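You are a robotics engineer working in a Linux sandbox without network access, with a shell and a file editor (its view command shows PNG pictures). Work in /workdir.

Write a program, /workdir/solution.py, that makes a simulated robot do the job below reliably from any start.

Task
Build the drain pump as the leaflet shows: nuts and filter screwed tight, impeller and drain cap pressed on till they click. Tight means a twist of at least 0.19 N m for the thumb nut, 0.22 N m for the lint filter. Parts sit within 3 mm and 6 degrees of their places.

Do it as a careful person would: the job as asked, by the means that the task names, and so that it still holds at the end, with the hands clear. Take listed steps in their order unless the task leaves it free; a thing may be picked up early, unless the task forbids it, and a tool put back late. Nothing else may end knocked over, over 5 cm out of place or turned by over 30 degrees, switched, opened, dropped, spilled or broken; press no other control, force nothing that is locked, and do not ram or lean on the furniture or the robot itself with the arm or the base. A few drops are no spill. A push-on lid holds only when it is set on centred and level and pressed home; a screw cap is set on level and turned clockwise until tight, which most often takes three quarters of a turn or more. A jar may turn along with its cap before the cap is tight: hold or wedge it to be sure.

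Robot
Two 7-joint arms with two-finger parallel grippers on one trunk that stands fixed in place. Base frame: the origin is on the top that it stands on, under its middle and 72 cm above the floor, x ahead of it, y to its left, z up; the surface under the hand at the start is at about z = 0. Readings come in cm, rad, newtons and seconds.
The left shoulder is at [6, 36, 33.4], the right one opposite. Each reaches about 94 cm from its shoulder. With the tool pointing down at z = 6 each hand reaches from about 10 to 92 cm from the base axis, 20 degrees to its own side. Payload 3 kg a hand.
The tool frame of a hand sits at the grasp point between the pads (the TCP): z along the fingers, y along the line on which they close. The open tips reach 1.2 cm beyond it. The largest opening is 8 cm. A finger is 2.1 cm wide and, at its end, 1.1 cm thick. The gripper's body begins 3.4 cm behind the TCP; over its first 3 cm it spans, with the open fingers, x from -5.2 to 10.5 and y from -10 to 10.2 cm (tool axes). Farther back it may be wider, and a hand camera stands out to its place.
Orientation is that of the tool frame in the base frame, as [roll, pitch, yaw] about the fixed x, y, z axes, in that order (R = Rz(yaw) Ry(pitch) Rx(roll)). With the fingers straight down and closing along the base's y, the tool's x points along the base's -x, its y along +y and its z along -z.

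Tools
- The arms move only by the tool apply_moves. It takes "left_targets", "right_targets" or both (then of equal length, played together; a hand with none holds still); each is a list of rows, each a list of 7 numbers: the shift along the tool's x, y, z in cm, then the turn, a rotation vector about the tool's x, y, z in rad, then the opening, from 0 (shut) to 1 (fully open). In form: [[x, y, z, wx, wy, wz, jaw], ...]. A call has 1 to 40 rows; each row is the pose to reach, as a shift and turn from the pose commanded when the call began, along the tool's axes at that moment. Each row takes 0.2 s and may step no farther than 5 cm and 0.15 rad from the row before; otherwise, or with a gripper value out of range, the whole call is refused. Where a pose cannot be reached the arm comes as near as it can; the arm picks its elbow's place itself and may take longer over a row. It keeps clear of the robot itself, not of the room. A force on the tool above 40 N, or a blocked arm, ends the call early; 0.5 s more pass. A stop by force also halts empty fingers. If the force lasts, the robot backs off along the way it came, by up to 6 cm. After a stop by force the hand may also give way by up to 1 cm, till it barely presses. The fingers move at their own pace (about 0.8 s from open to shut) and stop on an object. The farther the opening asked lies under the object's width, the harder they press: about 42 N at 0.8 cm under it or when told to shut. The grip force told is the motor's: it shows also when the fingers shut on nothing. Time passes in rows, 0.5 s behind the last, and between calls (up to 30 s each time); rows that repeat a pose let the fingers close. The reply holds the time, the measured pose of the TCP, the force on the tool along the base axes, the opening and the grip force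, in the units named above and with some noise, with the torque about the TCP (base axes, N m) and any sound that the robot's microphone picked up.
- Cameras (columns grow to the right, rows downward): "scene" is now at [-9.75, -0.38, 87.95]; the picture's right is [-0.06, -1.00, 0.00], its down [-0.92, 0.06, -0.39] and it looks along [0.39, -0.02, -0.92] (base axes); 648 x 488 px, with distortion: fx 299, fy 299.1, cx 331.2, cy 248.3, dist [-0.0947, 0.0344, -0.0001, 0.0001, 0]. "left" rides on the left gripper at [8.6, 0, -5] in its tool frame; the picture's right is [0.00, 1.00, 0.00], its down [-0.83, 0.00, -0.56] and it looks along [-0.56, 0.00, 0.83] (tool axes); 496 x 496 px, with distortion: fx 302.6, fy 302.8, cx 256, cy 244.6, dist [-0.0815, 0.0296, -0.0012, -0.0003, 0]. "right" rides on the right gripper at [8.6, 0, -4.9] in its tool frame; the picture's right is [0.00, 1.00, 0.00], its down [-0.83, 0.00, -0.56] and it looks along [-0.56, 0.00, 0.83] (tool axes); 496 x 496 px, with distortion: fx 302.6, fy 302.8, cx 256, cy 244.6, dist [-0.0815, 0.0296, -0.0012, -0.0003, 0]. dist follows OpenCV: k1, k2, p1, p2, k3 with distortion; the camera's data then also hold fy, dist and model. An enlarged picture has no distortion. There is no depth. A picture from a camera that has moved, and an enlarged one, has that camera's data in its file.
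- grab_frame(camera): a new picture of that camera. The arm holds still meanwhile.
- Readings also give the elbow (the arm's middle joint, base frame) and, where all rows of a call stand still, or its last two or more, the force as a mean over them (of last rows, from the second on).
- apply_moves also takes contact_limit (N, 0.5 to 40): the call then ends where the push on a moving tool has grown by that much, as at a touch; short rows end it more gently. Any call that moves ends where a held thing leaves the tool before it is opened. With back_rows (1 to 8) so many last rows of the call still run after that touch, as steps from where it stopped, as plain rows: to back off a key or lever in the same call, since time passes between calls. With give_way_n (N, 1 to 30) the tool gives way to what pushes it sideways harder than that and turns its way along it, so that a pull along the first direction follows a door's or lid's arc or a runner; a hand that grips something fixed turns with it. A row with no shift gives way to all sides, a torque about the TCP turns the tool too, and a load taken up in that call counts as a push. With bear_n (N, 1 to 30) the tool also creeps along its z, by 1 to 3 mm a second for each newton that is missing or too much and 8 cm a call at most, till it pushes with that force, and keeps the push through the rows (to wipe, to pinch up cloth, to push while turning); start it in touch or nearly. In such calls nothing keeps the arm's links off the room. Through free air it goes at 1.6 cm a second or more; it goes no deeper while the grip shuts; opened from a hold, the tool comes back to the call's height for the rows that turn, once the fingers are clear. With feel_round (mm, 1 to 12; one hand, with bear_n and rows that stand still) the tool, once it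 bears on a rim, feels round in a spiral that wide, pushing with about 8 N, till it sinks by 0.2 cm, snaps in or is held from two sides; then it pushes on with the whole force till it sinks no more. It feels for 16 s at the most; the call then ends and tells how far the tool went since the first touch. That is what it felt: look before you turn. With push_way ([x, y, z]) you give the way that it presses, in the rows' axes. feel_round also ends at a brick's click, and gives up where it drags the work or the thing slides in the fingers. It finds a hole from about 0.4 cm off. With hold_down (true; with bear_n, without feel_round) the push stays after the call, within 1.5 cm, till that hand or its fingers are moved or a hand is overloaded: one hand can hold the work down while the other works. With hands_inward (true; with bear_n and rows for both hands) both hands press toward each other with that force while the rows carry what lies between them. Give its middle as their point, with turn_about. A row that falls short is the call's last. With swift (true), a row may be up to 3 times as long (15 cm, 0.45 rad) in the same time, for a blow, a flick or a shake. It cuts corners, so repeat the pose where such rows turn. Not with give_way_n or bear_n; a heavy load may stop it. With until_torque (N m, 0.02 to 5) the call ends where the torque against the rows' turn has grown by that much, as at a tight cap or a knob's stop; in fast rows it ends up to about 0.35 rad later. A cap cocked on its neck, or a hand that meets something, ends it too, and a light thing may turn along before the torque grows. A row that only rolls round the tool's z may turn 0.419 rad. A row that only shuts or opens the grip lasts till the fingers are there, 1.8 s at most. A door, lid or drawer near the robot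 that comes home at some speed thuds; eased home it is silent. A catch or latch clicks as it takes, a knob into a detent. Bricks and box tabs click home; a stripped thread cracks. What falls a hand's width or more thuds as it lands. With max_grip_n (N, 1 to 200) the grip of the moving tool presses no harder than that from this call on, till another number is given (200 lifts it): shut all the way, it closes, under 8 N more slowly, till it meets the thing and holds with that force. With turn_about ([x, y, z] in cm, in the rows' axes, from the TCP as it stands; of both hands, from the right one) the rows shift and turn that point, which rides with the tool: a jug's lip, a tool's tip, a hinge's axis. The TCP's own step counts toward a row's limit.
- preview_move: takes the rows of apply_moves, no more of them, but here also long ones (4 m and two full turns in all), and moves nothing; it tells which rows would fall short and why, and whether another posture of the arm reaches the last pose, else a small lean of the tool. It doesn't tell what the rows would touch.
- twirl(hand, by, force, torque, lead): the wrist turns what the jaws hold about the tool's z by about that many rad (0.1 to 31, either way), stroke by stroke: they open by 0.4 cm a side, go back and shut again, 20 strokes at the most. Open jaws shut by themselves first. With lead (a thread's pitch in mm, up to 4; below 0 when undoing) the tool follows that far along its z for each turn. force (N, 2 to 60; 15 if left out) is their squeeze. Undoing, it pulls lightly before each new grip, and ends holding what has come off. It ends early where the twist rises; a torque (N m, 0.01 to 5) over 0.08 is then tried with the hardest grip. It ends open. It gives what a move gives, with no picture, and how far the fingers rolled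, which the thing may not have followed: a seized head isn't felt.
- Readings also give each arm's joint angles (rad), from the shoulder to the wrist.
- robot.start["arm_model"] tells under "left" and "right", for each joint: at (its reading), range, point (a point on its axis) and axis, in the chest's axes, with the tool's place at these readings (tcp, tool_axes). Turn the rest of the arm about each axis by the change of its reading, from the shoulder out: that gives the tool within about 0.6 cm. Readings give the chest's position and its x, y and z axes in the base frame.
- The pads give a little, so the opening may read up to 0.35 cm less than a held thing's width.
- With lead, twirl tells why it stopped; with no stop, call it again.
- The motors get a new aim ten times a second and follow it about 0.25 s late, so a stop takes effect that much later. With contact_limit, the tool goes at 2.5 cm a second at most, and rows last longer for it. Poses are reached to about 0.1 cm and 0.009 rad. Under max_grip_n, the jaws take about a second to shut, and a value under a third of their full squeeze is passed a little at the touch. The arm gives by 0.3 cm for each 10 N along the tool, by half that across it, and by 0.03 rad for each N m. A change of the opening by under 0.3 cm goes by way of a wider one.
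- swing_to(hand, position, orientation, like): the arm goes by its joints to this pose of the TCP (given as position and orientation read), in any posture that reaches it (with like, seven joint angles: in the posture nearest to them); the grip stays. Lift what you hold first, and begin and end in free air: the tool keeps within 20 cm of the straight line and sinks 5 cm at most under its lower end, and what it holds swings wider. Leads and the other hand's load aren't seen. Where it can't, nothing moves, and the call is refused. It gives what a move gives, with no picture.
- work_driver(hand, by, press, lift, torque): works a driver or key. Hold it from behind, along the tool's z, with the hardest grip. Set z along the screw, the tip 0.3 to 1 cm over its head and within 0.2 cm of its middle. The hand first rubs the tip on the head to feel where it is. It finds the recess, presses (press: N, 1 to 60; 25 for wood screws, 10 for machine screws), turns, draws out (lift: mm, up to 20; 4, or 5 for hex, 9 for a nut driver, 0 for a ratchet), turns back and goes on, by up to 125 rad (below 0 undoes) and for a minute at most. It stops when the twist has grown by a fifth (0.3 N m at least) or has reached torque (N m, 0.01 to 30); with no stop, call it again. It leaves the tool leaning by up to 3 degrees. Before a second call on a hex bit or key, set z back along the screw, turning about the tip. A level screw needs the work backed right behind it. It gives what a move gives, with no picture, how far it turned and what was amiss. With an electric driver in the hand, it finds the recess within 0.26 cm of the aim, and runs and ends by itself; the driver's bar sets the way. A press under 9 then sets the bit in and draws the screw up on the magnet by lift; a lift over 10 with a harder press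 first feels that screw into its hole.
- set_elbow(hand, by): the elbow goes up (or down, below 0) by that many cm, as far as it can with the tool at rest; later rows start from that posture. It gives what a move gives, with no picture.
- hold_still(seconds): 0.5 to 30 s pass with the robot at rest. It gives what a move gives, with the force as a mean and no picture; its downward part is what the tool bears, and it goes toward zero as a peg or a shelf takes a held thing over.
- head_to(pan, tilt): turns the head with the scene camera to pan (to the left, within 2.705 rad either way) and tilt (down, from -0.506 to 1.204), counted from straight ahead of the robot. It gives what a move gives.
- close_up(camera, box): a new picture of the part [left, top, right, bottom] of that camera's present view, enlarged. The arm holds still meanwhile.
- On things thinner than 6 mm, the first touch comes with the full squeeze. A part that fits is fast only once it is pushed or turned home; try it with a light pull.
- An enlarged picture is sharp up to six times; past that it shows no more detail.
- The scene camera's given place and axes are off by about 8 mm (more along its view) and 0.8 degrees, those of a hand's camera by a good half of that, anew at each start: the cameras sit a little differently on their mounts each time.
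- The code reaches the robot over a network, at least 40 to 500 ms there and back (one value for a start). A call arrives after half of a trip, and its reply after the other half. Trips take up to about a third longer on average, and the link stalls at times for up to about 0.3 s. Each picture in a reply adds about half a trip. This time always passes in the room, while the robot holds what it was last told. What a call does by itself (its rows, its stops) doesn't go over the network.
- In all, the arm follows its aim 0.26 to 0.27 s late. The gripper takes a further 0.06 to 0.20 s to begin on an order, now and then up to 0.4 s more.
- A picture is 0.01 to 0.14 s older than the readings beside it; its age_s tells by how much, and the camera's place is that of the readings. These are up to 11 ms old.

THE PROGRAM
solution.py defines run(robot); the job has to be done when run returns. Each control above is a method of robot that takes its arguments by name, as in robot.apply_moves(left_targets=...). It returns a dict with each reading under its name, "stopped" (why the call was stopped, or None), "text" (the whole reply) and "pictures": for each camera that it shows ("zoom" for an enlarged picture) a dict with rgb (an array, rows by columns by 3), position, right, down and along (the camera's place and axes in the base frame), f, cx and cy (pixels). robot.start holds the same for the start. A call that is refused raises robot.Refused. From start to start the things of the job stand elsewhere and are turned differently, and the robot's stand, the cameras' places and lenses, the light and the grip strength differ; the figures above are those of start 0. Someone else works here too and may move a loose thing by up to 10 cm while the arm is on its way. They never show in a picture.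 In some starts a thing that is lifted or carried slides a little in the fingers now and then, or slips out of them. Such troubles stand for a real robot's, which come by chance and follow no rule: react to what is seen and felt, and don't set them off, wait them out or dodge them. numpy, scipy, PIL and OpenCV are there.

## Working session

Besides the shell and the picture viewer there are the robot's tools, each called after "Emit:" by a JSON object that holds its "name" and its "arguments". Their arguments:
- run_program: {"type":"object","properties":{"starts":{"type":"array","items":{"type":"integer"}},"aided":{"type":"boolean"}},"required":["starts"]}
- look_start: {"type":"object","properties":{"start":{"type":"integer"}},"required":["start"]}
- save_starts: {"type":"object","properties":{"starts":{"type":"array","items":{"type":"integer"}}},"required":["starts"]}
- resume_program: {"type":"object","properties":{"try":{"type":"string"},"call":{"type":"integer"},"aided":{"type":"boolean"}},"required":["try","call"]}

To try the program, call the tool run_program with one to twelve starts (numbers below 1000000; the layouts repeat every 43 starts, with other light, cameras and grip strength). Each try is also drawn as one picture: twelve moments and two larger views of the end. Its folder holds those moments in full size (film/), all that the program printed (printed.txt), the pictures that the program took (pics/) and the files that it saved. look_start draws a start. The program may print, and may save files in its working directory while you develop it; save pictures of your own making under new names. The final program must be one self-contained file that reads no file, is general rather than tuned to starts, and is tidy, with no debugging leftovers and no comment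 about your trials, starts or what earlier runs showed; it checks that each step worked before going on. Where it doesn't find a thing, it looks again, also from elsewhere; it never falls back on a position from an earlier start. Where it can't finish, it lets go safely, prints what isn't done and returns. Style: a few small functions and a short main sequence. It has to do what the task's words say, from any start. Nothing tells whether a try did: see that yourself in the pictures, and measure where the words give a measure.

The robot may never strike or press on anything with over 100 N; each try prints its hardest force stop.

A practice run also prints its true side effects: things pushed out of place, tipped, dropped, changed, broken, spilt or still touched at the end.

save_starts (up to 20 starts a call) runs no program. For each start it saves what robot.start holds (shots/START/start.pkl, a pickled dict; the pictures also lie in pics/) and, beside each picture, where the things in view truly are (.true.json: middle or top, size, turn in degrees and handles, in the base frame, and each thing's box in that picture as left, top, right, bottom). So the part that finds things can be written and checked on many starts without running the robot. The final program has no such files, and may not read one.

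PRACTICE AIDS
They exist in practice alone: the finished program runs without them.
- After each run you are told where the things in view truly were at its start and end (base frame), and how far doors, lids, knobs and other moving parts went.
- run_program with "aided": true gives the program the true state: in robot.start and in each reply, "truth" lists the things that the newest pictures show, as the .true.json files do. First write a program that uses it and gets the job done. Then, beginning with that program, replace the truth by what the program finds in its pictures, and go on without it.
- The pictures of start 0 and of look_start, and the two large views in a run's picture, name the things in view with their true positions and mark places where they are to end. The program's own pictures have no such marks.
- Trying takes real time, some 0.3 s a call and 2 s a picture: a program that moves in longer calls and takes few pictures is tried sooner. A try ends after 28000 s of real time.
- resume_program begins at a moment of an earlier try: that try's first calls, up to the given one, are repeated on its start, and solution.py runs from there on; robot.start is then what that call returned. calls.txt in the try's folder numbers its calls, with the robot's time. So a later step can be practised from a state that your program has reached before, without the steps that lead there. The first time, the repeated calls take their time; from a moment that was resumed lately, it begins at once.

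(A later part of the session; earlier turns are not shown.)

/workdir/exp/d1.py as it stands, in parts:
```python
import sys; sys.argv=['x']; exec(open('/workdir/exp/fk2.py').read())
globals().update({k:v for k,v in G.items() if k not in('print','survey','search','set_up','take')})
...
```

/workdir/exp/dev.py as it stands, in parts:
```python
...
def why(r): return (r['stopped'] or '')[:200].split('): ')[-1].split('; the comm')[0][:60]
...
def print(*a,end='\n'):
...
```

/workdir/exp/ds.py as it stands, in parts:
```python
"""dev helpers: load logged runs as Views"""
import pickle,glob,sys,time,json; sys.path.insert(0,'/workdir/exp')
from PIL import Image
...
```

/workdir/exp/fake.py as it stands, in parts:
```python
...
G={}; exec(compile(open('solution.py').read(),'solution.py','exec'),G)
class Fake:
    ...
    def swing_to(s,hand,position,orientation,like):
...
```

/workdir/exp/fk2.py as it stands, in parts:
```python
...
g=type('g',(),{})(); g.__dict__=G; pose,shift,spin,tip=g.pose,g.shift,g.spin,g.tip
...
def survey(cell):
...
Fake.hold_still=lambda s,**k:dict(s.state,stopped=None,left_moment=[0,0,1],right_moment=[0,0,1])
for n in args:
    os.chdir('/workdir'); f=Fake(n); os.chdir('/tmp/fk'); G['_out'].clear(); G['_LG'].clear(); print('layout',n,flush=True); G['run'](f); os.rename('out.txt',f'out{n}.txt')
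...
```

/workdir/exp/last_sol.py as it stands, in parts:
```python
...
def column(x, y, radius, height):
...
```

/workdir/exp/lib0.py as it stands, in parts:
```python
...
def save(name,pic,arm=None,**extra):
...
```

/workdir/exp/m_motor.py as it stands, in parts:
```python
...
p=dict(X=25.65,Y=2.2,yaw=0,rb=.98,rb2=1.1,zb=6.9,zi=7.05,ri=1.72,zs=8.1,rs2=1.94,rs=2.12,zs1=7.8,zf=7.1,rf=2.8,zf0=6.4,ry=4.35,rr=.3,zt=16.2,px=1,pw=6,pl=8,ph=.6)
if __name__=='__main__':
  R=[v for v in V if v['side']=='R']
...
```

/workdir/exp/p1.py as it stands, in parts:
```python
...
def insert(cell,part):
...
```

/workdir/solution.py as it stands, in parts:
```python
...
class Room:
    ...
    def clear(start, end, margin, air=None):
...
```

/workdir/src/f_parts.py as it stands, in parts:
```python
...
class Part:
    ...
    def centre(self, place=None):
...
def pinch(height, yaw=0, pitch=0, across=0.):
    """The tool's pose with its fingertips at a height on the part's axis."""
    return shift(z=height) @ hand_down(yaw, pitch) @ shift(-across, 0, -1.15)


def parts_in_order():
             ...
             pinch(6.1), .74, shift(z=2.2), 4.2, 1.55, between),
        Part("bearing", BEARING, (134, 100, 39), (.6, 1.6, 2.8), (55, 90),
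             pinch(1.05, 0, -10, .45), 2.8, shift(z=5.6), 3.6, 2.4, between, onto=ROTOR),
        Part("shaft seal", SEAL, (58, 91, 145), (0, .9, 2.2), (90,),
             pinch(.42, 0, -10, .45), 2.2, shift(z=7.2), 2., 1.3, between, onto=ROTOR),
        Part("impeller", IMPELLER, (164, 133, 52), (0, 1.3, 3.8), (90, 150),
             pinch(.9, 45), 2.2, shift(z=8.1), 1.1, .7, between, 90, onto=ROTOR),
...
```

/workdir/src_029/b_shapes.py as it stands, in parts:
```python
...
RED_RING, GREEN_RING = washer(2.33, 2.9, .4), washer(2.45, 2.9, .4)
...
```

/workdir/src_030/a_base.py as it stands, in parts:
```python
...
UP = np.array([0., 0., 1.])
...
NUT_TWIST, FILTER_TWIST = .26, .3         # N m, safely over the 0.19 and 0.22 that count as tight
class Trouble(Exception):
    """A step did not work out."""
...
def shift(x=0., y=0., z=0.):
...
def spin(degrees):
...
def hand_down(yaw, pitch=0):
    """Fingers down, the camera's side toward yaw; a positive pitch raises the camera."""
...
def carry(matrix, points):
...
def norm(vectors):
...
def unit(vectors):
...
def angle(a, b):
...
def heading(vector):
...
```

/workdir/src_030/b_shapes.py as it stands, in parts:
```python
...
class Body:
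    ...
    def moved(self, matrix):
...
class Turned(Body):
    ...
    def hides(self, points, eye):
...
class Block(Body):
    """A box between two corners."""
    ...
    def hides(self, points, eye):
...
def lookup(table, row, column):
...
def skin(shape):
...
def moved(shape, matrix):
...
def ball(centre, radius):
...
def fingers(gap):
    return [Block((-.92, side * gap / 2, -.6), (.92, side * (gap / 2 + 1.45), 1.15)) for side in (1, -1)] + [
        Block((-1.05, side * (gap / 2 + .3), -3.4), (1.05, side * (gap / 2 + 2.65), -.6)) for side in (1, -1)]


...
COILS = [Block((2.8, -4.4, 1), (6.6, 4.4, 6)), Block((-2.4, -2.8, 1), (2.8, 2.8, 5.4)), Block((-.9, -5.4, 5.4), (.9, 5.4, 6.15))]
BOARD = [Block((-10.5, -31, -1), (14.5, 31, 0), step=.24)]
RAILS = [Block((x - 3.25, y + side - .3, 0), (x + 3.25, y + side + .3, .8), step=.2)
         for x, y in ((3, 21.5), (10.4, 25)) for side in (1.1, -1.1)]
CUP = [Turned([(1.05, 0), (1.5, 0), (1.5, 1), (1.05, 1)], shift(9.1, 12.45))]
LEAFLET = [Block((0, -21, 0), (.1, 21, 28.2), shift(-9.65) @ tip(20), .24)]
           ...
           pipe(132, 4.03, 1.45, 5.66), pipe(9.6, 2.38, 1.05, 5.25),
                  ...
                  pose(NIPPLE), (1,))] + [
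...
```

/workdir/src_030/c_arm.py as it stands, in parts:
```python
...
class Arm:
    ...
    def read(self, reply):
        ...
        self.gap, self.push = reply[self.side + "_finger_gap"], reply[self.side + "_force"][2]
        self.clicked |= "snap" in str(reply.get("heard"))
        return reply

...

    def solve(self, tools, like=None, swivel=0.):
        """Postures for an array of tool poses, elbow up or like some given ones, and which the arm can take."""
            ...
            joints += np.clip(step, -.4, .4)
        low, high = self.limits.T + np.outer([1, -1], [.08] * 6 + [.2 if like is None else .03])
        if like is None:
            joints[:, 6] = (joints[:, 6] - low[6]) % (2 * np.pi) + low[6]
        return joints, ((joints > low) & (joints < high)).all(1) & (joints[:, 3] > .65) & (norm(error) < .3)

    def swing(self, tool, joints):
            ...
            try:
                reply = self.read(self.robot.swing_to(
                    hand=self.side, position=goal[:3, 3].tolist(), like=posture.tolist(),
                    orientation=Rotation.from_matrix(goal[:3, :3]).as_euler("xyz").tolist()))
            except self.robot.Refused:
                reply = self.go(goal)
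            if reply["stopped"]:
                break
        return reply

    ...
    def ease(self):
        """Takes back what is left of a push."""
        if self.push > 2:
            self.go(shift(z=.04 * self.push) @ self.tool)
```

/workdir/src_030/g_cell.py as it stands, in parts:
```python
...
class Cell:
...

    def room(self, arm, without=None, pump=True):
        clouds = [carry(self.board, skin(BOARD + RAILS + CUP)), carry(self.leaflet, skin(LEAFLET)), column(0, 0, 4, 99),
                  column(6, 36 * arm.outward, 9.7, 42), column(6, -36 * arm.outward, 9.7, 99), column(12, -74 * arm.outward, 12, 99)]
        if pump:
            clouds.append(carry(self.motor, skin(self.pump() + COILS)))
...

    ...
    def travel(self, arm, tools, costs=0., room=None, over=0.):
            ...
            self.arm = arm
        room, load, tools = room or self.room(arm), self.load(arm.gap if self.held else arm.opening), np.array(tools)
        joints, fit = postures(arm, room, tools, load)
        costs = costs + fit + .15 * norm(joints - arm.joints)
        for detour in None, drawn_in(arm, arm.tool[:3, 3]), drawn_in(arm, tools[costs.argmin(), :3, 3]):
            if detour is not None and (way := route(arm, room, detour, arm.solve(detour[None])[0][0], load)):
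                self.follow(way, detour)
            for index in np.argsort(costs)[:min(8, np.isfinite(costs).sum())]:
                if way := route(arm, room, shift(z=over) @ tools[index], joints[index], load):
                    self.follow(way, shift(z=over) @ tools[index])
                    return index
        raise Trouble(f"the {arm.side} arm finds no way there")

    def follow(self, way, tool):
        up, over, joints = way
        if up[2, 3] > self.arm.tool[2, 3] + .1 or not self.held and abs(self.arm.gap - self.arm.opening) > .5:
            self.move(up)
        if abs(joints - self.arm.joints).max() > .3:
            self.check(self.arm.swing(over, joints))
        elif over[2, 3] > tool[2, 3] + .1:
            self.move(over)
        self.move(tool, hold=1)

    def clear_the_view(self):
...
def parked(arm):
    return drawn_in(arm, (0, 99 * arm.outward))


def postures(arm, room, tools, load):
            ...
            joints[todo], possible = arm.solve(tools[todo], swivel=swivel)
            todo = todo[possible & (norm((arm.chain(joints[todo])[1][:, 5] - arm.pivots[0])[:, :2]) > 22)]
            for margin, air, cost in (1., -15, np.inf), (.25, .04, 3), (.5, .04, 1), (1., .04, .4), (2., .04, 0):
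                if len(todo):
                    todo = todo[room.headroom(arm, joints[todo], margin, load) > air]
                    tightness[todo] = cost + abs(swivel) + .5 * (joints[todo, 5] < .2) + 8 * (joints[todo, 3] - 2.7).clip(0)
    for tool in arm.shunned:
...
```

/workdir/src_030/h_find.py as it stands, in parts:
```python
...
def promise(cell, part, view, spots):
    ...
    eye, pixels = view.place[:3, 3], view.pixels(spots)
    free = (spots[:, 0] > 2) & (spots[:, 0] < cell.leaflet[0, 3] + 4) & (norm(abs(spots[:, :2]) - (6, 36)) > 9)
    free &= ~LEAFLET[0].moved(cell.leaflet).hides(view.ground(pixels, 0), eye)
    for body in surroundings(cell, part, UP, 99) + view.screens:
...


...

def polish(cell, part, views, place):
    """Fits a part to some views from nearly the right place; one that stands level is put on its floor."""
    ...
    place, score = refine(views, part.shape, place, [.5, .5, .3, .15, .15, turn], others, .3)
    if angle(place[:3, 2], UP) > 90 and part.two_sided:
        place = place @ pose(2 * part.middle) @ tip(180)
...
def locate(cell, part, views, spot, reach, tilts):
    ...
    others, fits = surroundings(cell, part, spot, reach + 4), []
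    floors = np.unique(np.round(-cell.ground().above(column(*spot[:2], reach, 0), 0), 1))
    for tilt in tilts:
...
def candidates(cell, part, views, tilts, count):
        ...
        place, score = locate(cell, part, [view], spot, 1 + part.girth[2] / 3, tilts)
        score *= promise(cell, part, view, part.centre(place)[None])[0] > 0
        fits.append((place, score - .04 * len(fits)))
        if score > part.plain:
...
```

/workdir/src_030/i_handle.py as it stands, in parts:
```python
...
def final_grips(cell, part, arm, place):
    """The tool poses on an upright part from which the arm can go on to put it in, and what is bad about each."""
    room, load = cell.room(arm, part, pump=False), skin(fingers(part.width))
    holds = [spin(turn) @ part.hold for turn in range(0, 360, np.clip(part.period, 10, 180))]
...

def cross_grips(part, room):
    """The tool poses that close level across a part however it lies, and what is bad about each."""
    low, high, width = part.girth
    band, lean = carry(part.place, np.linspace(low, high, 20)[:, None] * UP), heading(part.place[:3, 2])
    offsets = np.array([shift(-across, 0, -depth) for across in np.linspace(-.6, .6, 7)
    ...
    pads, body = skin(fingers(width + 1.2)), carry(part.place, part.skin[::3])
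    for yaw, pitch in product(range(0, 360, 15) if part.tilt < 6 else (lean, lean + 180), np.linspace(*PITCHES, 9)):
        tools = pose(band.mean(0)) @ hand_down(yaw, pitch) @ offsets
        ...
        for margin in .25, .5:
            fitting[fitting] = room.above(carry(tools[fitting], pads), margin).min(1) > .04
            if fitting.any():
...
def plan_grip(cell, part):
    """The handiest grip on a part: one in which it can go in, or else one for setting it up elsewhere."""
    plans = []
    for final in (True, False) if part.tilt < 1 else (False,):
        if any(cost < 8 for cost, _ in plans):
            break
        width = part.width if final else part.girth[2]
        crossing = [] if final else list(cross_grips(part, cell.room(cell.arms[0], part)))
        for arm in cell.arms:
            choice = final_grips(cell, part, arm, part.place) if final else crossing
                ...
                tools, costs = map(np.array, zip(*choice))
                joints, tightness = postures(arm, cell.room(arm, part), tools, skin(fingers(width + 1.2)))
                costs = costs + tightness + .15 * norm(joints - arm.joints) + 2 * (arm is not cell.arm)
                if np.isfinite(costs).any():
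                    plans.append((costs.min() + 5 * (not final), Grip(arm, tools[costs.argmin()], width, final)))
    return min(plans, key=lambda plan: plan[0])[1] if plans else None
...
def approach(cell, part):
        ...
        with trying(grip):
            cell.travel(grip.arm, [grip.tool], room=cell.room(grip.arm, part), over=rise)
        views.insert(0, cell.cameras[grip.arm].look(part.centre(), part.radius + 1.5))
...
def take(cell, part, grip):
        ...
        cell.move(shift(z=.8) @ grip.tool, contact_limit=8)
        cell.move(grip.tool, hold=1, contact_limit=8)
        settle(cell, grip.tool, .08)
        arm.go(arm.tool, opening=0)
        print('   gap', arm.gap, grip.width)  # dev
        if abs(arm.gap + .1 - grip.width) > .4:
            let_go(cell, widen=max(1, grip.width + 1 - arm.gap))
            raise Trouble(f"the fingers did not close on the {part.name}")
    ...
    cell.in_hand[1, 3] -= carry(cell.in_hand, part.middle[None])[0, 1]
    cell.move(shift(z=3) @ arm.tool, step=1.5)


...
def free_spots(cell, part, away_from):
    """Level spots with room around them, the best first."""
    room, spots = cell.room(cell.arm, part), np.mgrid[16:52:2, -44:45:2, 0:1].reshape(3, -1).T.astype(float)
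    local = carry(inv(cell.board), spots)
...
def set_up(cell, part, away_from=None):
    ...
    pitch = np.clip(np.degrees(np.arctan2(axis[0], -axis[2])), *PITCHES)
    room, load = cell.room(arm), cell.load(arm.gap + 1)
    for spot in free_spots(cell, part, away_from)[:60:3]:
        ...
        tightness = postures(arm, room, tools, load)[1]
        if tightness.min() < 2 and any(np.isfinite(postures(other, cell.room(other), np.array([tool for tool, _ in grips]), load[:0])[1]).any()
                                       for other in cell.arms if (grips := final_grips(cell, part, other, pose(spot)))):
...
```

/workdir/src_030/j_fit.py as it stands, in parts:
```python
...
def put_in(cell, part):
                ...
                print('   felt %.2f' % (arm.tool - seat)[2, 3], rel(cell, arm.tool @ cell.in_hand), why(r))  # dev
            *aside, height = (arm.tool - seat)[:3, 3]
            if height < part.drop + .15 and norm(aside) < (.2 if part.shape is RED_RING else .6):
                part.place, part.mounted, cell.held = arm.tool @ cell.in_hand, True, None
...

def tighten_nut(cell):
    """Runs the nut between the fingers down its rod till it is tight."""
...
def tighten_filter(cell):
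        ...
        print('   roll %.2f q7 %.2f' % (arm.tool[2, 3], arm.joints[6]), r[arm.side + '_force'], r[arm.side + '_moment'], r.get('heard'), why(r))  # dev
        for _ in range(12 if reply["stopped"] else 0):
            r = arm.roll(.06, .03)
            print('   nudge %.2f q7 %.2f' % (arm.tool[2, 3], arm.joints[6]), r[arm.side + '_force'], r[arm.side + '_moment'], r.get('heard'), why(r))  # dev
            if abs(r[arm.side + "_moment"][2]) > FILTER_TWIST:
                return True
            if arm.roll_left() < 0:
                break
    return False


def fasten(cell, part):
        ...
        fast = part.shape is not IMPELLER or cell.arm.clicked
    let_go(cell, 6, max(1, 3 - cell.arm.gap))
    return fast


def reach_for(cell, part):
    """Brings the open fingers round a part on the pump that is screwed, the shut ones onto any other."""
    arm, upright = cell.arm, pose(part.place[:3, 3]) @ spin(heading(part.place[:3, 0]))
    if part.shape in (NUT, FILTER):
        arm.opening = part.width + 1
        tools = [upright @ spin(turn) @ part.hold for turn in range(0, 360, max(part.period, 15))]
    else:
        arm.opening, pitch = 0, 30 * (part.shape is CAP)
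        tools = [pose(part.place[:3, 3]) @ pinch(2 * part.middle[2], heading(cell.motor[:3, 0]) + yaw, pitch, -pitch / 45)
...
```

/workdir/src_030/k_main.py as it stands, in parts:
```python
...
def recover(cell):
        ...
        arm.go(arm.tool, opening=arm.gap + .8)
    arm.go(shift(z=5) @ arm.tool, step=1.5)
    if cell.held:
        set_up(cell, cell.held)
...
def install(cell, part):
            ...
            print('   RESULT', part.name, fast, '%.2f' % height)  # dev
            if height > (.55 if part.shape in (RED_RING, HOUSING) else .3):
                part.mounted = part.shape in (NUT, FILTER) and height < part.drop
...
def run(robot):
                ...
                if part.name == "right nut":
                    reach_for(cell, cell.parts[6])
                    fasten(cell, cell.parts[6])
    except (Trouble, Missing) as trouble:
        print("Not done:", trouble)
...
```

```bash
cd /workdir; python3 exp/lg.py 030_start52 128 138 | cut -c1-230; sed -n '/ shaft seal held/,/RESULT/p' runs/030_start52/out.txt | cut -c1-130; grep -h -A1 -E "^[0-9]+ +down" runs/030_*/out.txt | grep -B1 felt | grep -v '^--' | cut -c1-120; sed -n '/ filter in/,/RESULT/p' runs/030_start44/out.txt runs/030_start62/out.txt | cut -c1-170
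python3 - <<'E'
from PIL import Image
W=Image.new('RGB',(5*260,4*196))
for n in range(20): W.paste(Image.open(f'/workdir/shots/{n}/pics/000_scene.png').resize((260,196)),(n%5*260,n//5*196))
W.save('/tmp/m.png')
E
```

```text
128 close_up {'camera': 'right'}
129 close_up {'camera': 'right'}
130 apply r 2 218.1 [30.53, -8.33, 12.18] [180, 10, 78] F [-0.7, 0.1, -0.3] g 2.05  {'contact_limit': 8} 
131 apply r 2 219.1 [30.44, -8.24, 12.22] [180, 10, 78] F [0.2, 0.4, -0.7] g 2.05   
132 apply r 2 220.1 [30.41, -8.24, 12.3] [180, 10, 78] F [-0.4, -0.5, -0.1] g 2.05   
133 apply r 2 221.1 [30.42, -8.23, 12.2] [180, 10, 78] F [0.0, 0.5, 0.4] g 2.05   
134 apply r 2 222.1 [30.43, -8.33, 12.19] [180, 10, 78] F [0.0, -0.1, 0.1] g 2.05   
135 apply r 6 223.5 [30.33, -8.28, 11.72] [180, 10, 78] F [-0.2, -0.1, 0.0] g 2.05  {'contact_limit': 4}  as was asked; the commanded pose now lies on the row's line, as far along as the tool got
136 apply r 3 228.9 [30.24, -8.3, 11.08] [180, 10, 77] F [0.5, -0.1, -0.1] g 2.08  {'bear_n': 5, 'push_way': [0.1770615292930117, -0.0035358812807201323, 0.9841934324044171], 'feel_round': 3} at 40 N (the readings are from after t
-- state shaft seal in
137 apply r 1 229.9 [30.24, -8.3, 11.08] [180, 10, 77] F [-0.6, 0.3, 1.0] g 3.05   
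138 apply r 3 231.1 [30.26, -8.25, 17.11] [180, 10, 77] F [0.8, -0.1, 0.0] g 3.05   
121 # 121 shaft seal held t 206.5
125    held 0.76 [-0.07 -0.02  0.04] [-0.14  0.13 -0.  ]
126    motor 0.53 [ 0.03 -0.02 -0.  ] -0.15  guide 0.48 [-0.05 -0.05  2.2 ] 
128    held 0.76 [-0.04 -0.03 -0.  ] [-0.01  0.04  0.  ]
129    motor 0.52 [ 0.   -0.01 -0.  ] -0.13  guide 0.58 [-0.04 -0.08  2.2 ] 
135    down 1.85 [-0.12 -0.07  9.05] t0.2
136    felt 1.21 [-0.21 -0.09  8.41] t0.0 the force on the tool passed its limit at 40 N (the readings
136 # 136 shaft seal in t 228.9
140    motor 0.57 [-0.05  0.01  0.  ] -0.08  sits 0.85 [0.03 0.01 7.23] t0.2
140    RESULT shaft seal True 0.03
554    down 0.44 [0.03 0.07 7.04] t0.2
555    felt 0.04 [ 0.   -0.07  6.64] t0.4 it sank and bears again, or is held from two sides
642    down 1.20 [-0.08  4.53 15.3 ] t0.2
643    felt 0.63 [-0.05  4.67 14.73] t0.2 it sank and bears again, or is held from two sides
68    down 3.76 [ 0.04 -0.05  5.95] t0.2
69    felt 1.24 [-0.2  -0.03  3.44] t1.9 
456    down 3.49 [ 0.11 -0.06 14.32] t0.3
457    felt 0.61 [ 0.03 -0.02 11.44] t0.3 it sank and bears again, or is held from two sides
508    down 0.96 [-3.31 -3.2  10.9 ] t0.1
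509    felt 0.28 [-3.34 -3.21 10.23] t0.4 it sank and bears again, or is held from two sides
70    down 3.94 [-0.01 -0.07  6.15] t0.1
71    felt 1.25 [-0.05 -0.03  3.46] t2.2 
79    down 3.87 [-0.02  0.03  6.07] t0.3
80    felt 1.31 [-0.06 -0.11  3.52] t1.5 
288    down 0.92 [0.01 0.05 9.02] t0.3
289    felt 0.65 [-0.05  0.2   8.75] t0.4 
135    down 1.85 [-0.12 -0.07  9.05] t0.2
136    felt 1.21 [-0.21 -0.09  8.41] t0.0 the force on the tool passed its limit at 40 N (the readings
183    down 0.99 [0.13 0.2  9.1 ] t0.3
184    felt 0.57 [ 0.32 -0.11  8.68] t1.5 it sank and bears again, or is held from two sides
296    down 1.06 [ 0.13  4.51 15.16] t0.1
297    felt 0.59 [-0.04  4.89 14.69] t1.0 
136    down 1.82 [ 0.   -0.09  9.02] t0.1
137    felt 1.19 [-0.22 -0.19  8.39] t1.7 
285    down 0.29 [ 0.04 -0.    6.89] t0.3
286    felt -0.00 [-0.08  0.09  6.6 ] t0.4 it sank and bears again, or is held from two sides
497    down 1.31 [ 0.13 -4.51 15.41] t0.3
498    felt 0.63 [ 0.02 -4.65 14.73] t0.2 it sank and bears again, or is held from two sides
180    down 0.92 [-0.13  0.13  9.02] t0.1
181    felt 0.80 [-0.26 -0.21  8.9 ] t1.3 
257    down 0.33 [-0.1   0.07  6.93] t0.1
258    felt -0.05 [-0.31  0.06  6.55] t0.1 
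457 # 457 filter in t 1221.0
459    roll 19.35 q7 -2.27 [-5.7, 0.1, 5.5] [0.07, 0.37, -0.04] None 
460    roll 19.29 q7 -3.23 [-2.8, 3.8, 4.4] [0.3, 0.17, -0.03] None 
464    gap 1.21
465    roll 19.33 q7 -3.09 [-5.8, -0.6, 5.0] [0.24, 0.24, -0.01] None 
469    gap 1.18
470    roll 19.23 q7 -2.98 [-0.9, -0.3, 7.5] [0.32, 0.27, 0.0] None 
471    roll 19.21 q7 -3.31 [0.0, -0.2, 4.7] [0.25, 0.25, 0.05] None 
475    gap 1.19
476    roll 19.10 q7 -2.51 [-0.1, -0.8, 2.1] [-0.1, -0.02, -0.08] None the torque grew by the amount asked
477    nudge 19.10 q7 -2.55 [-0.6, -0.2, 0.0] [0.01, 0.0, 0.35] None 
481    motor 0.59 [ 0.08 -0.03 -0.  ] -0.79  sits 0.61 [ 0.01 -0.05 10.8 ] t0.7
481    RESULT filter True -0.03
469 # 469 filter in t 1305.7
471    roll 19.36 q7 -2.53 [4.9, -6.8, 3.1] [0.07, 0.18, -0.03] None 
472    roll 19.32 q7 -3.26 [1.3, -9.6, 6.0] [0.21, 0.17, 0.05] None 
476    gap 1.24
477    roll 19.20 q7 -3.09 [-1.1, -5.6, 6.7] [-0.06, 0.06, 0.02] None 
481    gap 1.2
482    roll 19.03 q7 -2.99 [-1.0, -6.4, 4.7] [-0.05, -0.09, 0.0] None 
483    roll 19.01 q7 -3.30 [-3.2, -5.0, 8.2] [-0.1, 0.02, 0.03] None 
487    gap 1.26
488    roll 18.99 q7 -3.02 [2.4, -1.6, -0.7] [0.16, 0.02, -0.16] None the torque grew by the amount asked
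489    nudge 18.98 q7 -3.06 [0.7, 1.5, 1.7] [0.0, 0.05, 0.34] None 
493    motor 0.54 [-0.14  0.03 -0.  ] -2.75  sits 0.67 [-0.02 -0.02 10.83] t0.3
493    RESULT filter True 0.00
```

View /tmp/m.png

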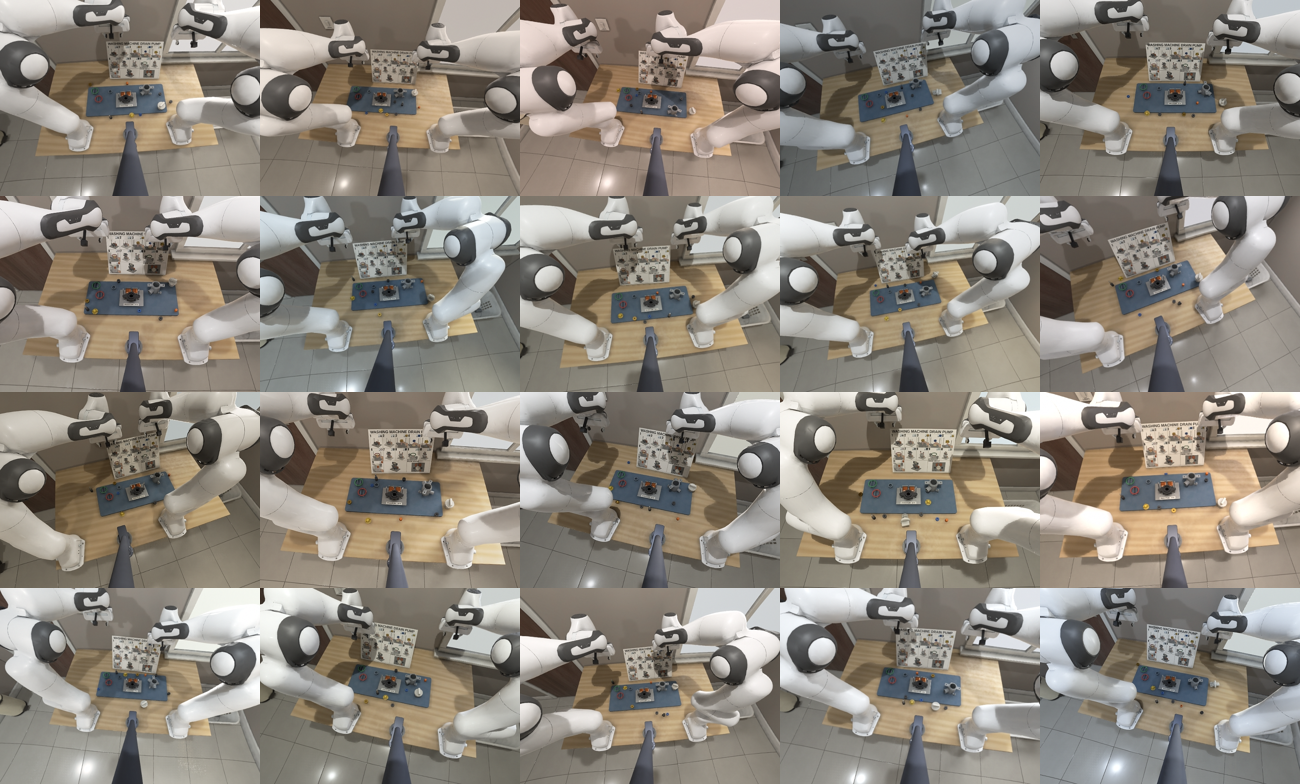

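```bash
cd /workdir; grep -h -i "hardest" runs/030_*/printed.txt | head -3
cat > src/d_room.py <<'E'


# ---------------------------------------------------------------- keeping clear

HEIGHTS = np.arange(0, 46, 1.5)       # at which the hand may cross the table


class Room:
    """A height map of everything that an arm must not touch."""
    CELL, CORNER, SIZE = .25, np.array([-20, -100]), (440, 800)

    def __init__(self, clouds, wall):
        self.heights = np.zeros(self.SIZE, np.float32)
        self.heights[int((wall - self.CORNER[0]) / self.CELL):] = 99
        points = np.vstack(clouds)
        cells = np.clip((points[:, :2] - self.CORNER) / self.CELL + .5, 0, np.subtract(self.SIZE, 1)).astype(int)
        np.maximum.at(self.heights, tuple(cells.T), points[:, 2])
        self.widened = {}

    def above(self, points, margin):
        """How far the points are over whatever stands within the margin of them."""
        if margin not in self.widened:
            size = 2 * round(margin / self.CELL) + 1
            kernel = cv2.getStructuringElement(cv2.MORPH_ELLIPSE if margin < 6 else cv2.MORPH_RECT, (size, size))
            self.widened[margin] = cv2.dilate(self.heights, kernel)
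        cells = (points[..., :2] - self.CORNER) / self.CELL
        return points[..., 2] - lookup(self.widened[margin], cells[..., 0], cells[..., 1])

    def headroom(self, arm, joints, margin, load):
        """For each posture, how far the hand, its load and the links are over the map."""
        hand, links = arm.bulk(joints, load)
        return np.minimum(self.above(hand, margin).min(1), self.above(links, 5).min(1) - 6)


def apart(arm, joints, load):
    """For each posture, how far the arm and its load stay from the mast, from its own foot and from the parked arm."""
    hand, links = arm.bulk(joints, load, every=5)
    gaps = []
    for x, y, low, high, radius in ((0, 0, 0, 99, 4.5), (6, 36, 0, 33, 10), (6, -36, 0, 70, 10.5),
                                    (11.7, -41.7, 33, 33, 10.5), (.3, -30.3, 33, 33, 10.5)):
        for points, girth in (hand, 0), (links, 6):
            axis = points.clip((x, y * arm.outward, low), (x, y * arm.outward, high))
            gaps.append(norm(points - axis).min(1) - radius - girth)
    return np.min(gaps, 0)


def raised(tool, height, slant):
    """A pose higher up than another, on a line that slants away from the nearer shoulder."""
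    rise, wrist = max(0, height - tool[2, 3]), tool[:2, 3] - 12 * tool[:2, 2]
    return shift(*unit(wrist - (6, 36 * np.sign(wrist[1]))) * slant * rise, rise) @ tool


def ladder(arm, room, tool, joints, load):
    """The slant and the posture for each of the heights that a straight move up from a pose can reach."""
    rungs = [(0, joints)] * int((HEIGHTS <= tool[2, 3]).sum())
    start, first = len(rungs), joints[None]
    for slant in 0, .4, .9, -.4:
        if len(rungs) < len(HEIGHTS):
            postures, fine = arm.solve(np.array([raised(tool, height, slant) for height in HEIGHTS[start:]]), joints)
            fine &= postures[:, 3] < max(2.85, joints[3] + .02)
            fine &= room.headroom(arm, postures, .25, load) > min(0, room.headroom(arm, first, .25, load)[0] - .5)
            fine &= apart(arm, postures, load) > min(0, apart(arm, first, load)[0] - .5)
            rungs += [(slant, posture) for posture in postures[len(rungs) - start:fine.cumprod().sum()]]
    return rungs


def route(arm, room, tool, joints, load, over, lowest):
    """The lowest way to a height over a pose: straight up, by the joints across, straight down.  None if there is none."""
    ups, downs = ladder(arm, room, arm.tool, arm.joints, load), ladder(arm, room, tool, joints, load)
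    end = np.searchsorted(HEIGHTS, tool[2, 3] + over) if over else 0
    levels = sorted({(min(level, len(ups) - 1), min(max(level, end), len(downs) - 1))
                     for level in range(np.searchsorted(HEIGHTS, lowest), len(HEIGHTS), 2)})
    near = min(0, apart(arm, arm.joints[None], load)[0] - .5)
    for (margin, air), (up, down) in product(((2., 2.5), (1., .7)), levels):
        across = np.linspace(ups[up][1], downs[down][1], 30)
        if down >= end and room.headroom(arm, across, margin, load).min() > air and apart(arm, across, load).min() > near:
            slant, posture = downs[down]
            return (raised(arm.tool, HEIGHTS[up], ups[up][0]), raised(tool, HEIGHTS[down], slant), posture,
                    raised(tool, tool[2, 3] + over, slant))
E
python3 - <<'E'
import sys; sys.path.insert(0,'/workdir/exp'); from sub import sub
sub('b_shapes.py',("Block((-.92, side * gap / 2, -.6), (.92, side * (gap / 2 + 1.45), 1.15))","Block((-1.02, side * gap / 2, -.6), (1.02, side * (gap / 2 + 1.45), 1.2))"))
sub('c_arm.py',
('''        self.clicked |= "snap" in str(reply.get("heard"))
''','''        heard = str(reply.get("heard"))
        self.clicked = (self.clicked or "snap" in heard) and "pop" not in heard
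'''),
('''    def solve(self, tools, like=None, swivel=0.):''','''    def bulk(self, joints, load, every=1):
        """For each posture, points on the skin of the hand and its load, and points inside forearm and wrist."""
        tools, pivots, axes = self.chain(joints)
        elbow, wrist, aside = pivots[:, 3], pivots[:, 5], -8.2 * self.outward * axes[:, 5]
        links = [np.linspace(elbow, wrist, 7, axis=1), np.linspace(wrist + aside, (elbow + wrist + aside) / 2, 3, axis=1),
                 carry(tools, np.array([[0, 0, -15], [0, 0, -21]]))]
        return carry(tools, np.vstack([HAND * [1, -self.outward, 1], load])[::every]), np.concatenate(links, 1)

    def solve(self, tools, like=None, swivel=0.):'''),
('''        low, high = self.limits.T + np.outer([1, -1], [.08] * 6 + [.2 if like is None else .03])
''','''        low, high = self.limits.T + np.outer([1, -1], [.08, .08, .08, .55, .08, .08, .25] if like is None else [0, 0, 0, .3, 0, 0, 0])
        high[3] = self.limits[3, 1] - .05
'''),
(" & (joints[:, 3] > .65) & (norm"," & (norm"),
('''            try:
                reply = self.read(self.robot.swing_to(
                    hand=self.side, position=goal[:3, 3].tolist(), like=posture.tolist(),
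                    orientation=Rotation.from_matrix(goal[:3, :3]).as_euler("xyz").tolist()))
            except self.robot.Refused:
                reply = self.go(goal)
''','''            reply = self.read(self.robot.swing_to(hand=self.side, position=goal[:3, 3].tolist(), like=posture.tolist(),
                                                  orientation=Rotation.from_matrix(goal[:3, :3]).as_euler("xyz").tolist()))
'''),
('''        """Takes back what is left of a push."""
        if self.push > 2:
            self.go(shift(z=.04 * self.push) @ self.tool)
''','''        """Takes back most of a push, without pulling at what the fingers hold."""
        if self.push > 4:
            self.go(shift(z=.02 * self.push) @ self.tool)

    def lifted(self, rise):
        """The tool's pose higher up; where the arm is folded tight, farther out as well."""
        return raised(self.tool, self.tool[2, 3] + rise, .6 * (self.joints[3] > 2.82))
'''))
sub('g_cell.py',
('''        clouds = [carry(self.board, skin(BOARD + RAILS + CUP)), carry(self.leaflet, skin(LEAFLET)), column(0, 0, 4, 99),
                  column(6, 36 * arm.outward, 9.7, 42), column(6, -36 * arm.outward, 9.7, 99), column(12, -74 * arm.outward, 12, 99)]
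''','''        """The map of all that stands on the table."""
        clouds = [carry(self.board, skin(BOARD + RAILS + CUP)), carry(self.leaflet, skin(LEAFLET))]
'''),
("def room(self, arm, without=None, pump=True):","def room(self, without=None, pump=True):"),
("room or self.room(arm), self.load","room or self.room(), self.load"),
('''        for detour in None, drawn_in(arm, arm.tool[:3, 3]), drawn_in(arm, tools[costs.argmin(), :3, 3]):
            if detour is not None and (way := route(arm, room, detour, arm.solve(detour[None])[0][0], load)):
                self.follow(way, detour)
            for index in np.argsort(costs)[:min(8, np.isfinite(costs).sum())]:
                if way := route(arm, room, shift(z=over) @ tools[index], joints[index], load):
                    self.follow(way, shift(z=over) @ tools[index])
                    return index
        raise Trouble(f"the {arm.side} arm finds no way there")

    def follow(self, way, tool):
        up, over, joints = way
        if up[2, 3] > self.arm.tool[2, 3] + .1 or not self.held and abs(self.arm.gap - self.arm.opening) > .5:
            self.move(up)
        if abs(joints - self.arm.joints).max() > .3:
            self.check(self.arm.swing(over, joints))
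        elif over[2, 3] > tool[2, 3] + .1:
            self.move(over)
        self.move(tool, hold=1)
''','''        order = np.argsort(costs)[:min(8, np.isfinite(costs).sum())]
        for toward in (None, arm.tool[:3, 3], tools[order[0], :3, 3]) if len(order) else ():
            if toward is not None:
                self.follow(room, drawn_in(arm, toward), arm.solve(drawn_in(arm, toward)[None])[0][0], load)
            for index in order:
                if self.follow(room, tools[index], joints[index], load, over):
                    return index
        raise Trouble(f"the {arm.side} arm finds no way there")

    def follow(self, room, tool, joints, load, over=0.):
        """Goes to a height over a pose, if there is a way.  It keeps high up while a part may lie anywhere."""
        arm = self.arm
        way = route(arm, room, tool, joints, load, over, 12 * any(part.lost for part in self.parts))
        if way:
            up, across, posture, end = way
            if up[2, 3] > arm.tool[2, 3] + .1 or not self.held and abs(arm.gap - arm.opening) > .5:
                self.move(up)
            try:
                if abs(posture - arm.joints).max() > .3:
                    self.check(arm.swing(across, posture))
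                elif across[2, 3] > end[2, 3] + .1:
                    self.move(across)
            except self.robot.Refused:
                arm.shunned.append(tool)
                return False
            self.move(end, hold=1)
        return bool(way)
'''),
('''    return drawn_in(arm, (0, 99 * arm.outward))
''','''    """The hand behind the table, which turns the bulges of the shoulder away from the work."""
    return shift(6, 36 * arm.outward, 20) @ spin(135 * arm.outward) @ shift(45) @ hand_down(180)
'''),
('''            todo = todo[possible & (norm((arm.chain(joints[todo])[1][:, 5] - arm.pivots[0])[:, :2]) > 22)]
''','''            gap = np.zeros(len(tools))
            gap[todo] = apart(arm, joints[todo], load)
            todo = todo[possible & (gap[todo] > 0)]
            awkward = (abs(swivel) + .5 * (joints[:, 5] < .2) + 8 * (joints[:, 3] - 2.7).clip(0)
                       + 2 * (abs(joints[:, 4]) - 1).clip(0) + (2.5 - gap).clip(0))
'''),
("cost + abs(swivel) + .5 * (joints[todo, 5] < .2) + 8 * (joints[todo, 3] - 2.7).clip(0)","cost + awkward[todo]"))
sub('f_parts.py',("(.6, 1.6, 2.8), (55, 90),","(.6, 1.6, 2.8), (55, 38, 90),"),("(0, .9, 2.2), (90,),","(0, .9, 2.2), (90, 38, 55),"),("(90, 150),","(90, 38, 150),"),
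("shift(-across, 0, -1.15)","shift(-across, 0, -1.15)"))
sub('h_find.py',
("np.unique(np.round(-cell.ground().above(column(*spot[:2], reach, 0), 0), 1))","np.unique(np.round(-cell.ground().above(ball(spot, reach) * (1, 1, 0), 0), 1))"),
("(norm(abs(spots[:, :2]) - (6, 36)) > 9)","(norm(abs(spots[:, :2]) - (6, 36)) > 9)\n    free &= norm(spots[:, :2]) > 9.5"),
('''def polish(cell, part, views, place):''','''def buried(cell, part, place):
    """The share of a part that would be in or under the pump."""
    points = carry(place, part.skin[::len(part.skin) // 40])
    return np.any([body.hides(points, points[0] + 99 * UP) for body in moved(cell.pump(part) + COILS, cell.motor)], 0).mean()


def polish(cell, part, views, place):'''),
('''    if angle(place[:3, 2], UP) > 90 and part.two_sided:''','''    if norm(place[:3, 3] - cell.motor[:3, 3]) < 14 and buried(cell, part, place) > .4:
        return place, 0.
    if angle(place[:3, 2], UP) > 90 and part.two_sided:'''),
('''        score *= promise(cell, part, view, part.centre(place)[None])[0] > 0
''','''        score *= promise(cell, part, view, part.centre(place)[None])[0] ** .15
'''))
sub('i_handle.py',
("cell.room(arm, part, pump=False)","cell.room(part, pump=False)"),
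('''def cross_grips(part, room):
    """The tool poses that close level across a part however it lies, and what is bad about each."""
    low, high, width = part.girth
''','''def cross_grips(part, room, width):
    """The tool poses that close level on a part however it lies, and what is bad about each.

    With a width that is more than the part's own, they may close on it askew.
    """
    low, high, girth = part.girth
'''),
("if part.tilt < 6 else (lean, lean + 180)","if part.tilt < 6 or width > girth else (lean, lean + 180)"),
("room.above(carry(tools[fitting], pads), margin).min(1) > .04","room.above(carry(tools[fitting], pads), margin).min(1) > .08"),
('''    plans = []
    for final in (True, False) if part.tilt < 1 else (False,):
        if any(cost < 8 for cost, _ in plans):
            break
        width = part.width if final else part.girth[2]
        crossing = [] if final else list(cross_grips(part, cell.room(cell.arms[0], part)))
''','''    plans, room = [], cell.room(part)
    for final, width, drawback in (True, part.width, 0), (False, part.girth[2], 5), (False, min(6.7, 2 * part.radius + .3), 20):
        if final and part.tilt > 1 or any(cost < drawback + 3 for cost, _ in plans):
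            continue
        crossing = [] if final else list(cross_grips(part, room, width))
'''),
("postures(arm, cell.room(arm, part), tools, skin","postures(arm, room, tools, skin"),
("costs.min() + 5 * (not final)","costs.min() + drawback"),
("room=cell.room(grip.arm, part), over=rise)","room=cell.room(part), over=rise)"),
('''        cell.move(grip.tool, hold=1, contact_limit=8)
        settle(cell, grip.tool, .08)
        arm.go(arm.tool, opening=0)
        print('   gap', arm.gap, grip.width)  # dev
        if abs(arm.gap + .1 - grip.width) > .4:
''','''        touched = bool(arm.go(grip.tool, step=.25, hold=1, contact_limit=5)["stopped"])
        short = (arm.tool - grip.tool)[2, 3]
        if short > .3:
            raise Trouble(f"the fingers have met something at the {part.name}")
        settle(cell, shift(z=touched * (short + .08)) @ grip.tool, .08)
        arm.go(arm.tool, opening=0)
        print('   gap', arm.gap, grip.width, touched)  # dev
        if not (grip.width - .5 if grip.final else .5) < arm.gap < grip.width + .3:
'''),
("    cell.move(shift(z=3) @ arm.tool, step=1.5)\n","    cell.move(arm.lifted(2.5), step=1.5)\n"),
("room, spots = cell.room(cell.arm, part), np","room, spots = cell.room(part), np"),
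("room, load = cell.room(arm), cell.load(arm.gap + 1)","room, load = cell.room(), cell.load(arm.gap + 1)"),
("postures(other, cell.room(other), np","postures(other, room, np"))
sub('j_fit.py',
('''            *aside, height = (arm.tool - seat)[:3, 3]
''','''            if part.shape is RED_RING and (arm.tool - seat)[2, 3] < part.drop + .15:
                settle(cell, shift(z=(arm.tool - seat)[2, 3]) @ seat, .06)
            *aside, height = (arm.tool - seat)[:3, 3]
'''),
('''def tighten_nut(cell):''','''def nudge_tight(arm, twist):
    """Turns on in small steps what the shut fingers hold, and tells whether the wrist has come to feel a twist."""
    for _ in range(12):
        r = reply = arm.roll(.04, .02)
        print('   nudge %.2f q7 %.2f' % (arm.tool[2, 3], arm.joints[6]), r[arm.side + '_force'], r[arm.side + '_moment'], r.get('heard'), why(r))  # dev
        if abs(reply[arm.side + "_moment"][2]) > twist:
            return True
        if arm.roll_left() < 0:
            break
    return False


def tighten_nut(cell):'''),
('''        for _ in range(12 if reply["stopped"] else 0):
            r = arm.roll(.06, .03)
            print('   nudge %.2f q7 %.2f' % (arm.tool[2, 3], arm.joints[6]), r[arm.side + '_force'], r[arm.side + '_moment'], r.get('heard'), why(r))  # dev
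            if abs(r[arm.side + "_moment"][2]) > FILTER_TWIST:
                return True
            if arm.roll_left() < 0:
                break
    return False
''','''        if reply["stopped"] and nudge_tight(arm, FILTER_TWIST):
            return True
    return False
'''),
('''    let_go(cell, 6, max(1, 3 - cell.arm.gap))
    return fast
''','''    let_go(cell, 6, max(1, 3 - cell.arm.gap))
    return fast and (part.shape is not CAP or cell.arm.clicked)


def check_nut(cell, nut):
    """Feels whether a nut is still tight now that the other one is, and tightens it if not."""
    reach_for(cell, nut)
    cell.arm.go(cell.arm.tool, opening=0)
    fast = nudge_tight(cell.arm, NUT_TWIST) or tighten_nut(cell)
    let_go(cell, 6)
    return fast
'''))
sub('k_main.py',
("    arm.go(shift(z=5) @ arm.tool, step=1.5)\n","    arm.go(arm.lifted(np.clip(26 - arm.tool[2, 3], 0, 5)), step=1.5)\n"),
("(.55 if part.shape in (RED_RING, HOUSING) else .3)","(1.3 if part.shape is RED_RING else .55 if part.shape is HOUSING else .3)"),
('''                    reach_for(cell, cell.parts[6])
                    fasten(cell, cell.parts[6])
''','''                    check_nut(cell, cell.parts[6])
'''))
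E
grep -n "room(\|column(" src/*.py | cut -c1-170; ./fk.sh "0 3 4 10 12" "7 9 13 14 19"
```

```text
src/d_room.py:29:    def headroom(self, arm, joints, margin, load):
src/d_room.py:61:            fine &= room.headroom(arm, postures, .25, load) > min(0, room.headroom(arm, first, .25, load)[0] - .5)
src/d_room.py:76:        if down >= end and room.headroom(arm, across, margin, load).min() > air and apart(arm, across, load).min() > near:
src/g_cell.py:40:    def room(self, without=None, pump=True):
src/g_cell.py:74:        room, load, tools = room or self.room(), self.load(arm.gap if self.held else arm.opening), np.array(tools)
src/g_cell.py:144:                    todo = todo[room.headroom(arm, joints[todo], margin, load) > air]
src/i_handle.py:32:    room, load = cell.room(part, pump=False), skin(fingers(part.width))
src/i_handle.py:67:    plans, room = [], cell.room(part)
src/i_handle.py:113:def make_room(cell, part):
src/i_handle.py:130:        grip = plan_grip(cell, part) or make_room(cell, part)
src/i_handle.py:134:            cell.travel(grip.arm, [grip.tool], room=cell.room(part), over=rise)
src/i_handle.py:175:    room, spots = cell.room(part), np.mgrid[16:52:2, -44:45:2, 0:1].reshape(3, -1).T.astype(float)
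src/i_handle.py:192:    room, load = cell.room(), cell.load(arm.gap + 1)
Still running in the background as job /tmp/bash_jobs.1000/fde0cd4f8a95 (pid 1904).
```

```bash
cd /workdir; cat > exp/fk3.py <<'E'
"""random placements of one part with the kinematic fake: python3 exp/fk3.py first last [v]"""
import sys,time; A=sys.argv[1:]
exec(open('/workdir/exp/fk2.py').read().split("for n in args:")[0])
np.set_printoptions(precision=1,suppress=True,linewidth=170)
def scene(seed):
    rng=np.random.default_rng(seed); os.chdir('/workdir'); f=Fake(int(rng.choice([0,1,2,3,4,7,9,10,12,16,19]))); os.chdir('/tmp/fk')
    G['_out'].clear(); G['_LG'].clear(); lg=G['_Log'](f); G['_LG'].append(lg); cell=g.Cell(lg); survey(cell); cell.clear_the_view()
    k=int(rng.integers(11)); part=cell.parts[k]
    for p in cell.parts[:k]: p.mounted=True; p.lost=False
    for p in cell.parts[k+1:]:
        if p.lost: p.place=shift(50,cell.motor[1,3]+45-3*cell.parts.index(p)); p.lost=False
    part.lost=True; room=cell.room(part)
    while 1:
        spot=np.array([rng.uniform(11,54),cell.motor[1,3]+rng.uniform(-38,38),0])
        if rng.random()<.25: spot[:2]=np.array([6,36*rng.choice([-1,1])])+rng.uniform(12.3,24)*spin(rng.uniform(-70,70))[:2,0]
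        tilt=rng.choice([0,0,0]+([180,part.lies[0],part.lies[0]] if part.lies else []))
        floor=float(cell.on_board(spot[None])[0]>0); P=g.resting(part,spot,floor,tilt); P=P[rng.integers(len(P))]
        pts=g.carry(P,part.skin)
        if abs(spot[1]-cell.motor[1,3])<40 and spot[0]>11 and g.norm(abs(pts[:,:2])-(6,36)).min()>9.3 and -.01<room.above(pts,.5).min() and abs(cell.on_board(spot[None])[0])>part.girth[2]/2: break
    part.place,part.lost=P,False
    return cell,part,spot,tilt
if __name__=='__main__':
  _p=G['_bi'].print
  for seed in range(int(A[0]),int(A[1])):
    cell,part,spot,tilt=scene(seed); t=time.time(); c0=cell.robot.clock
    try: g.pick_up(cell,part); g.put_in(cell,part); g.let_go(cell); cell.park(); res='ok'
    except (g.Trouble,g.Missing) as e: res='FAIL '+str(e)
    grips=[' '.join(l.split()[-3:]) for l in G['_out'] if ' near ' in l]
    print(seed,res,part.name,spot[:2],'rel',(spot-cell.motor[:3,3])[:2],'r%.0f'%g.norm(abs(spot[:2])-(6,36)),'t',tilt,'az%d'%g.heading(part.place[:3,2]),len(grips),'%ds'%(cell.robot.clock-c0),'%ds'%(time.time()-t),grips if res!='ok' else '',flush=True)
    if len(A)>2: print(''.join(G['_out']))
E
sleep 120; cat /tmp/f1.txt /tmp/f2.txt | cut -c1-200
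```

```text
layout 0
48 Trying again: the left arm finds no way there
60 Trying again: the left arm finds no way there
175 Trying again: the right arm finds no way there
191 Trying again: the right arm finds no way there
572 calls 572 clock 742.8672355061818 real 184 cpu 184
  relays ['[40.   40.    3.49] 0 -0.10', '[48.   28.    0.75] 0 -0.10', '[48.   30.    0.95] 0 -0.10', '[ 32.  -14.    2.2] 0 -0.10', '[ 34.   -16.     2.32] 43 -0.10']
layout 3
74 Trying again: the left arm finds no way there
377 Trying again: the left arm finds no way there
420 calls 420 clock 514.59119030278 real 80 cpu 262
  relays ['[ 34.  -16.    4.6] 0 -0.10', '[ 34. -16.   2.] 0 -0.10']
layout 4
280 Trying again: the left arm finds no way there
420 calls 420 clock 497.33910666355047 real 84 cpu 344
  relays ['[30.  12.   1.8] 0 -0.10', '[24.   16.    1.95] 0 -0.10', '[ 36.   -22.     4.59] 0 -0.10']
layout 10
292 FAILED search right nut
324 FAILED search filter
343 Trying again: there is no free spot for the drain cap
344 Trying again: there is no free spot for the drain cap
345 Trying again: there is no free spot for the drain cap
346 Trying again: there is no free spot for the drain cap
347 Trying again: there is no free spot for the drain cap
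348 Trying again: there is no free spot for the drain cap
349 Trying again: there is no free spot for the drain cap
350 Trying again: there is no free spot for the drain cap
350 FAILED the drain cap cannot be fitted
354 calls 354 clock 432.5934023035025 real 153 cpu 493
  relays ['[24.    0.    1.95] 0 -0.10', '[ 40.  -36.    2.2] 0 -0.10']
layout 12
51 Trying again: the left arm finds no way there
476 calls 476 clock 595.9088497097179 real 147 cpu 638
  relays ['[ 40.   -34.     3.49] 0 -0.10', '[24.  30.   2.4] 90 -0.10', '[24.   30.    1.85] 0 -0.10', '[50.   44.    0.95] 0 -0.10']
layout 7
49 Trying again: the right arm finds no way there
62 Trying again: the right arm finds no way there
74 Trying again: the right arm finds no way there
177 Trying again: the right arm finds no way there
333 Trying again: the left arm finds no way there
346 Trying again: the left arm finds no way there
358 Trying again: the left arm finds no way there
371 Trying again: the left arm finds no way there
383 Trying again: the left arm finds no way there
404 Trying again: the right arm finds no way there
418 Trying again: the right arm finds no way there
439 Trying again: the left arm finds no way there
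439 FAILED the left nut cannot be fitted
493 Not done: the right arm finds no way there
498 calls 498 clock 691.0262223316266 real 254 cpu 252
  relays ['[ 40.   -42.     3.49] 0 -0.10', '[ 40.  -40.    1.2] 0 -0.10']
layout 9
461 calls 461 clock 578.6624267961314 real 129 cpu 380
  relays ['[50.   26.    0.95] 0 -0.10', '[26.  10.   2.2] 0 -0.10', '[26.   10.    2.34] 14 -0.10', '[ 38.  -26.    4.6] 0 -0.10']
layout 13
126 Trying again: the right arm finds no way there
450 calls 450 clock 573.5512468166044 real 94 cpu 473
  relays ['[40.   38.    0.86] 0 -0.10', '[ 24.   -14.     1.95] 0 -0.10', '[ 34.   -16.     4.98] 37 -0.10']
layout 14
284 Trying again: the right arm finds no way there
305 Trying again: the left arm finds no way there
317 Trying again: the left arm finds no way there
329 Trying again: the left arm finds no way there
341 Trying again: the left arm finds no way there
362 Trying again: the right arm finds no way there
374 Trying again: the right arm finds no way there
537 calls 537 clock 672.1741718765479 real 200 cpu 670
  relays ['[50.   36.    0.51] 4 -0.10', '[ 34.  -16.    2.2] 0 -0.10', '[ 34.  -16.    4.6] 0 -0.10']
layout 19
```

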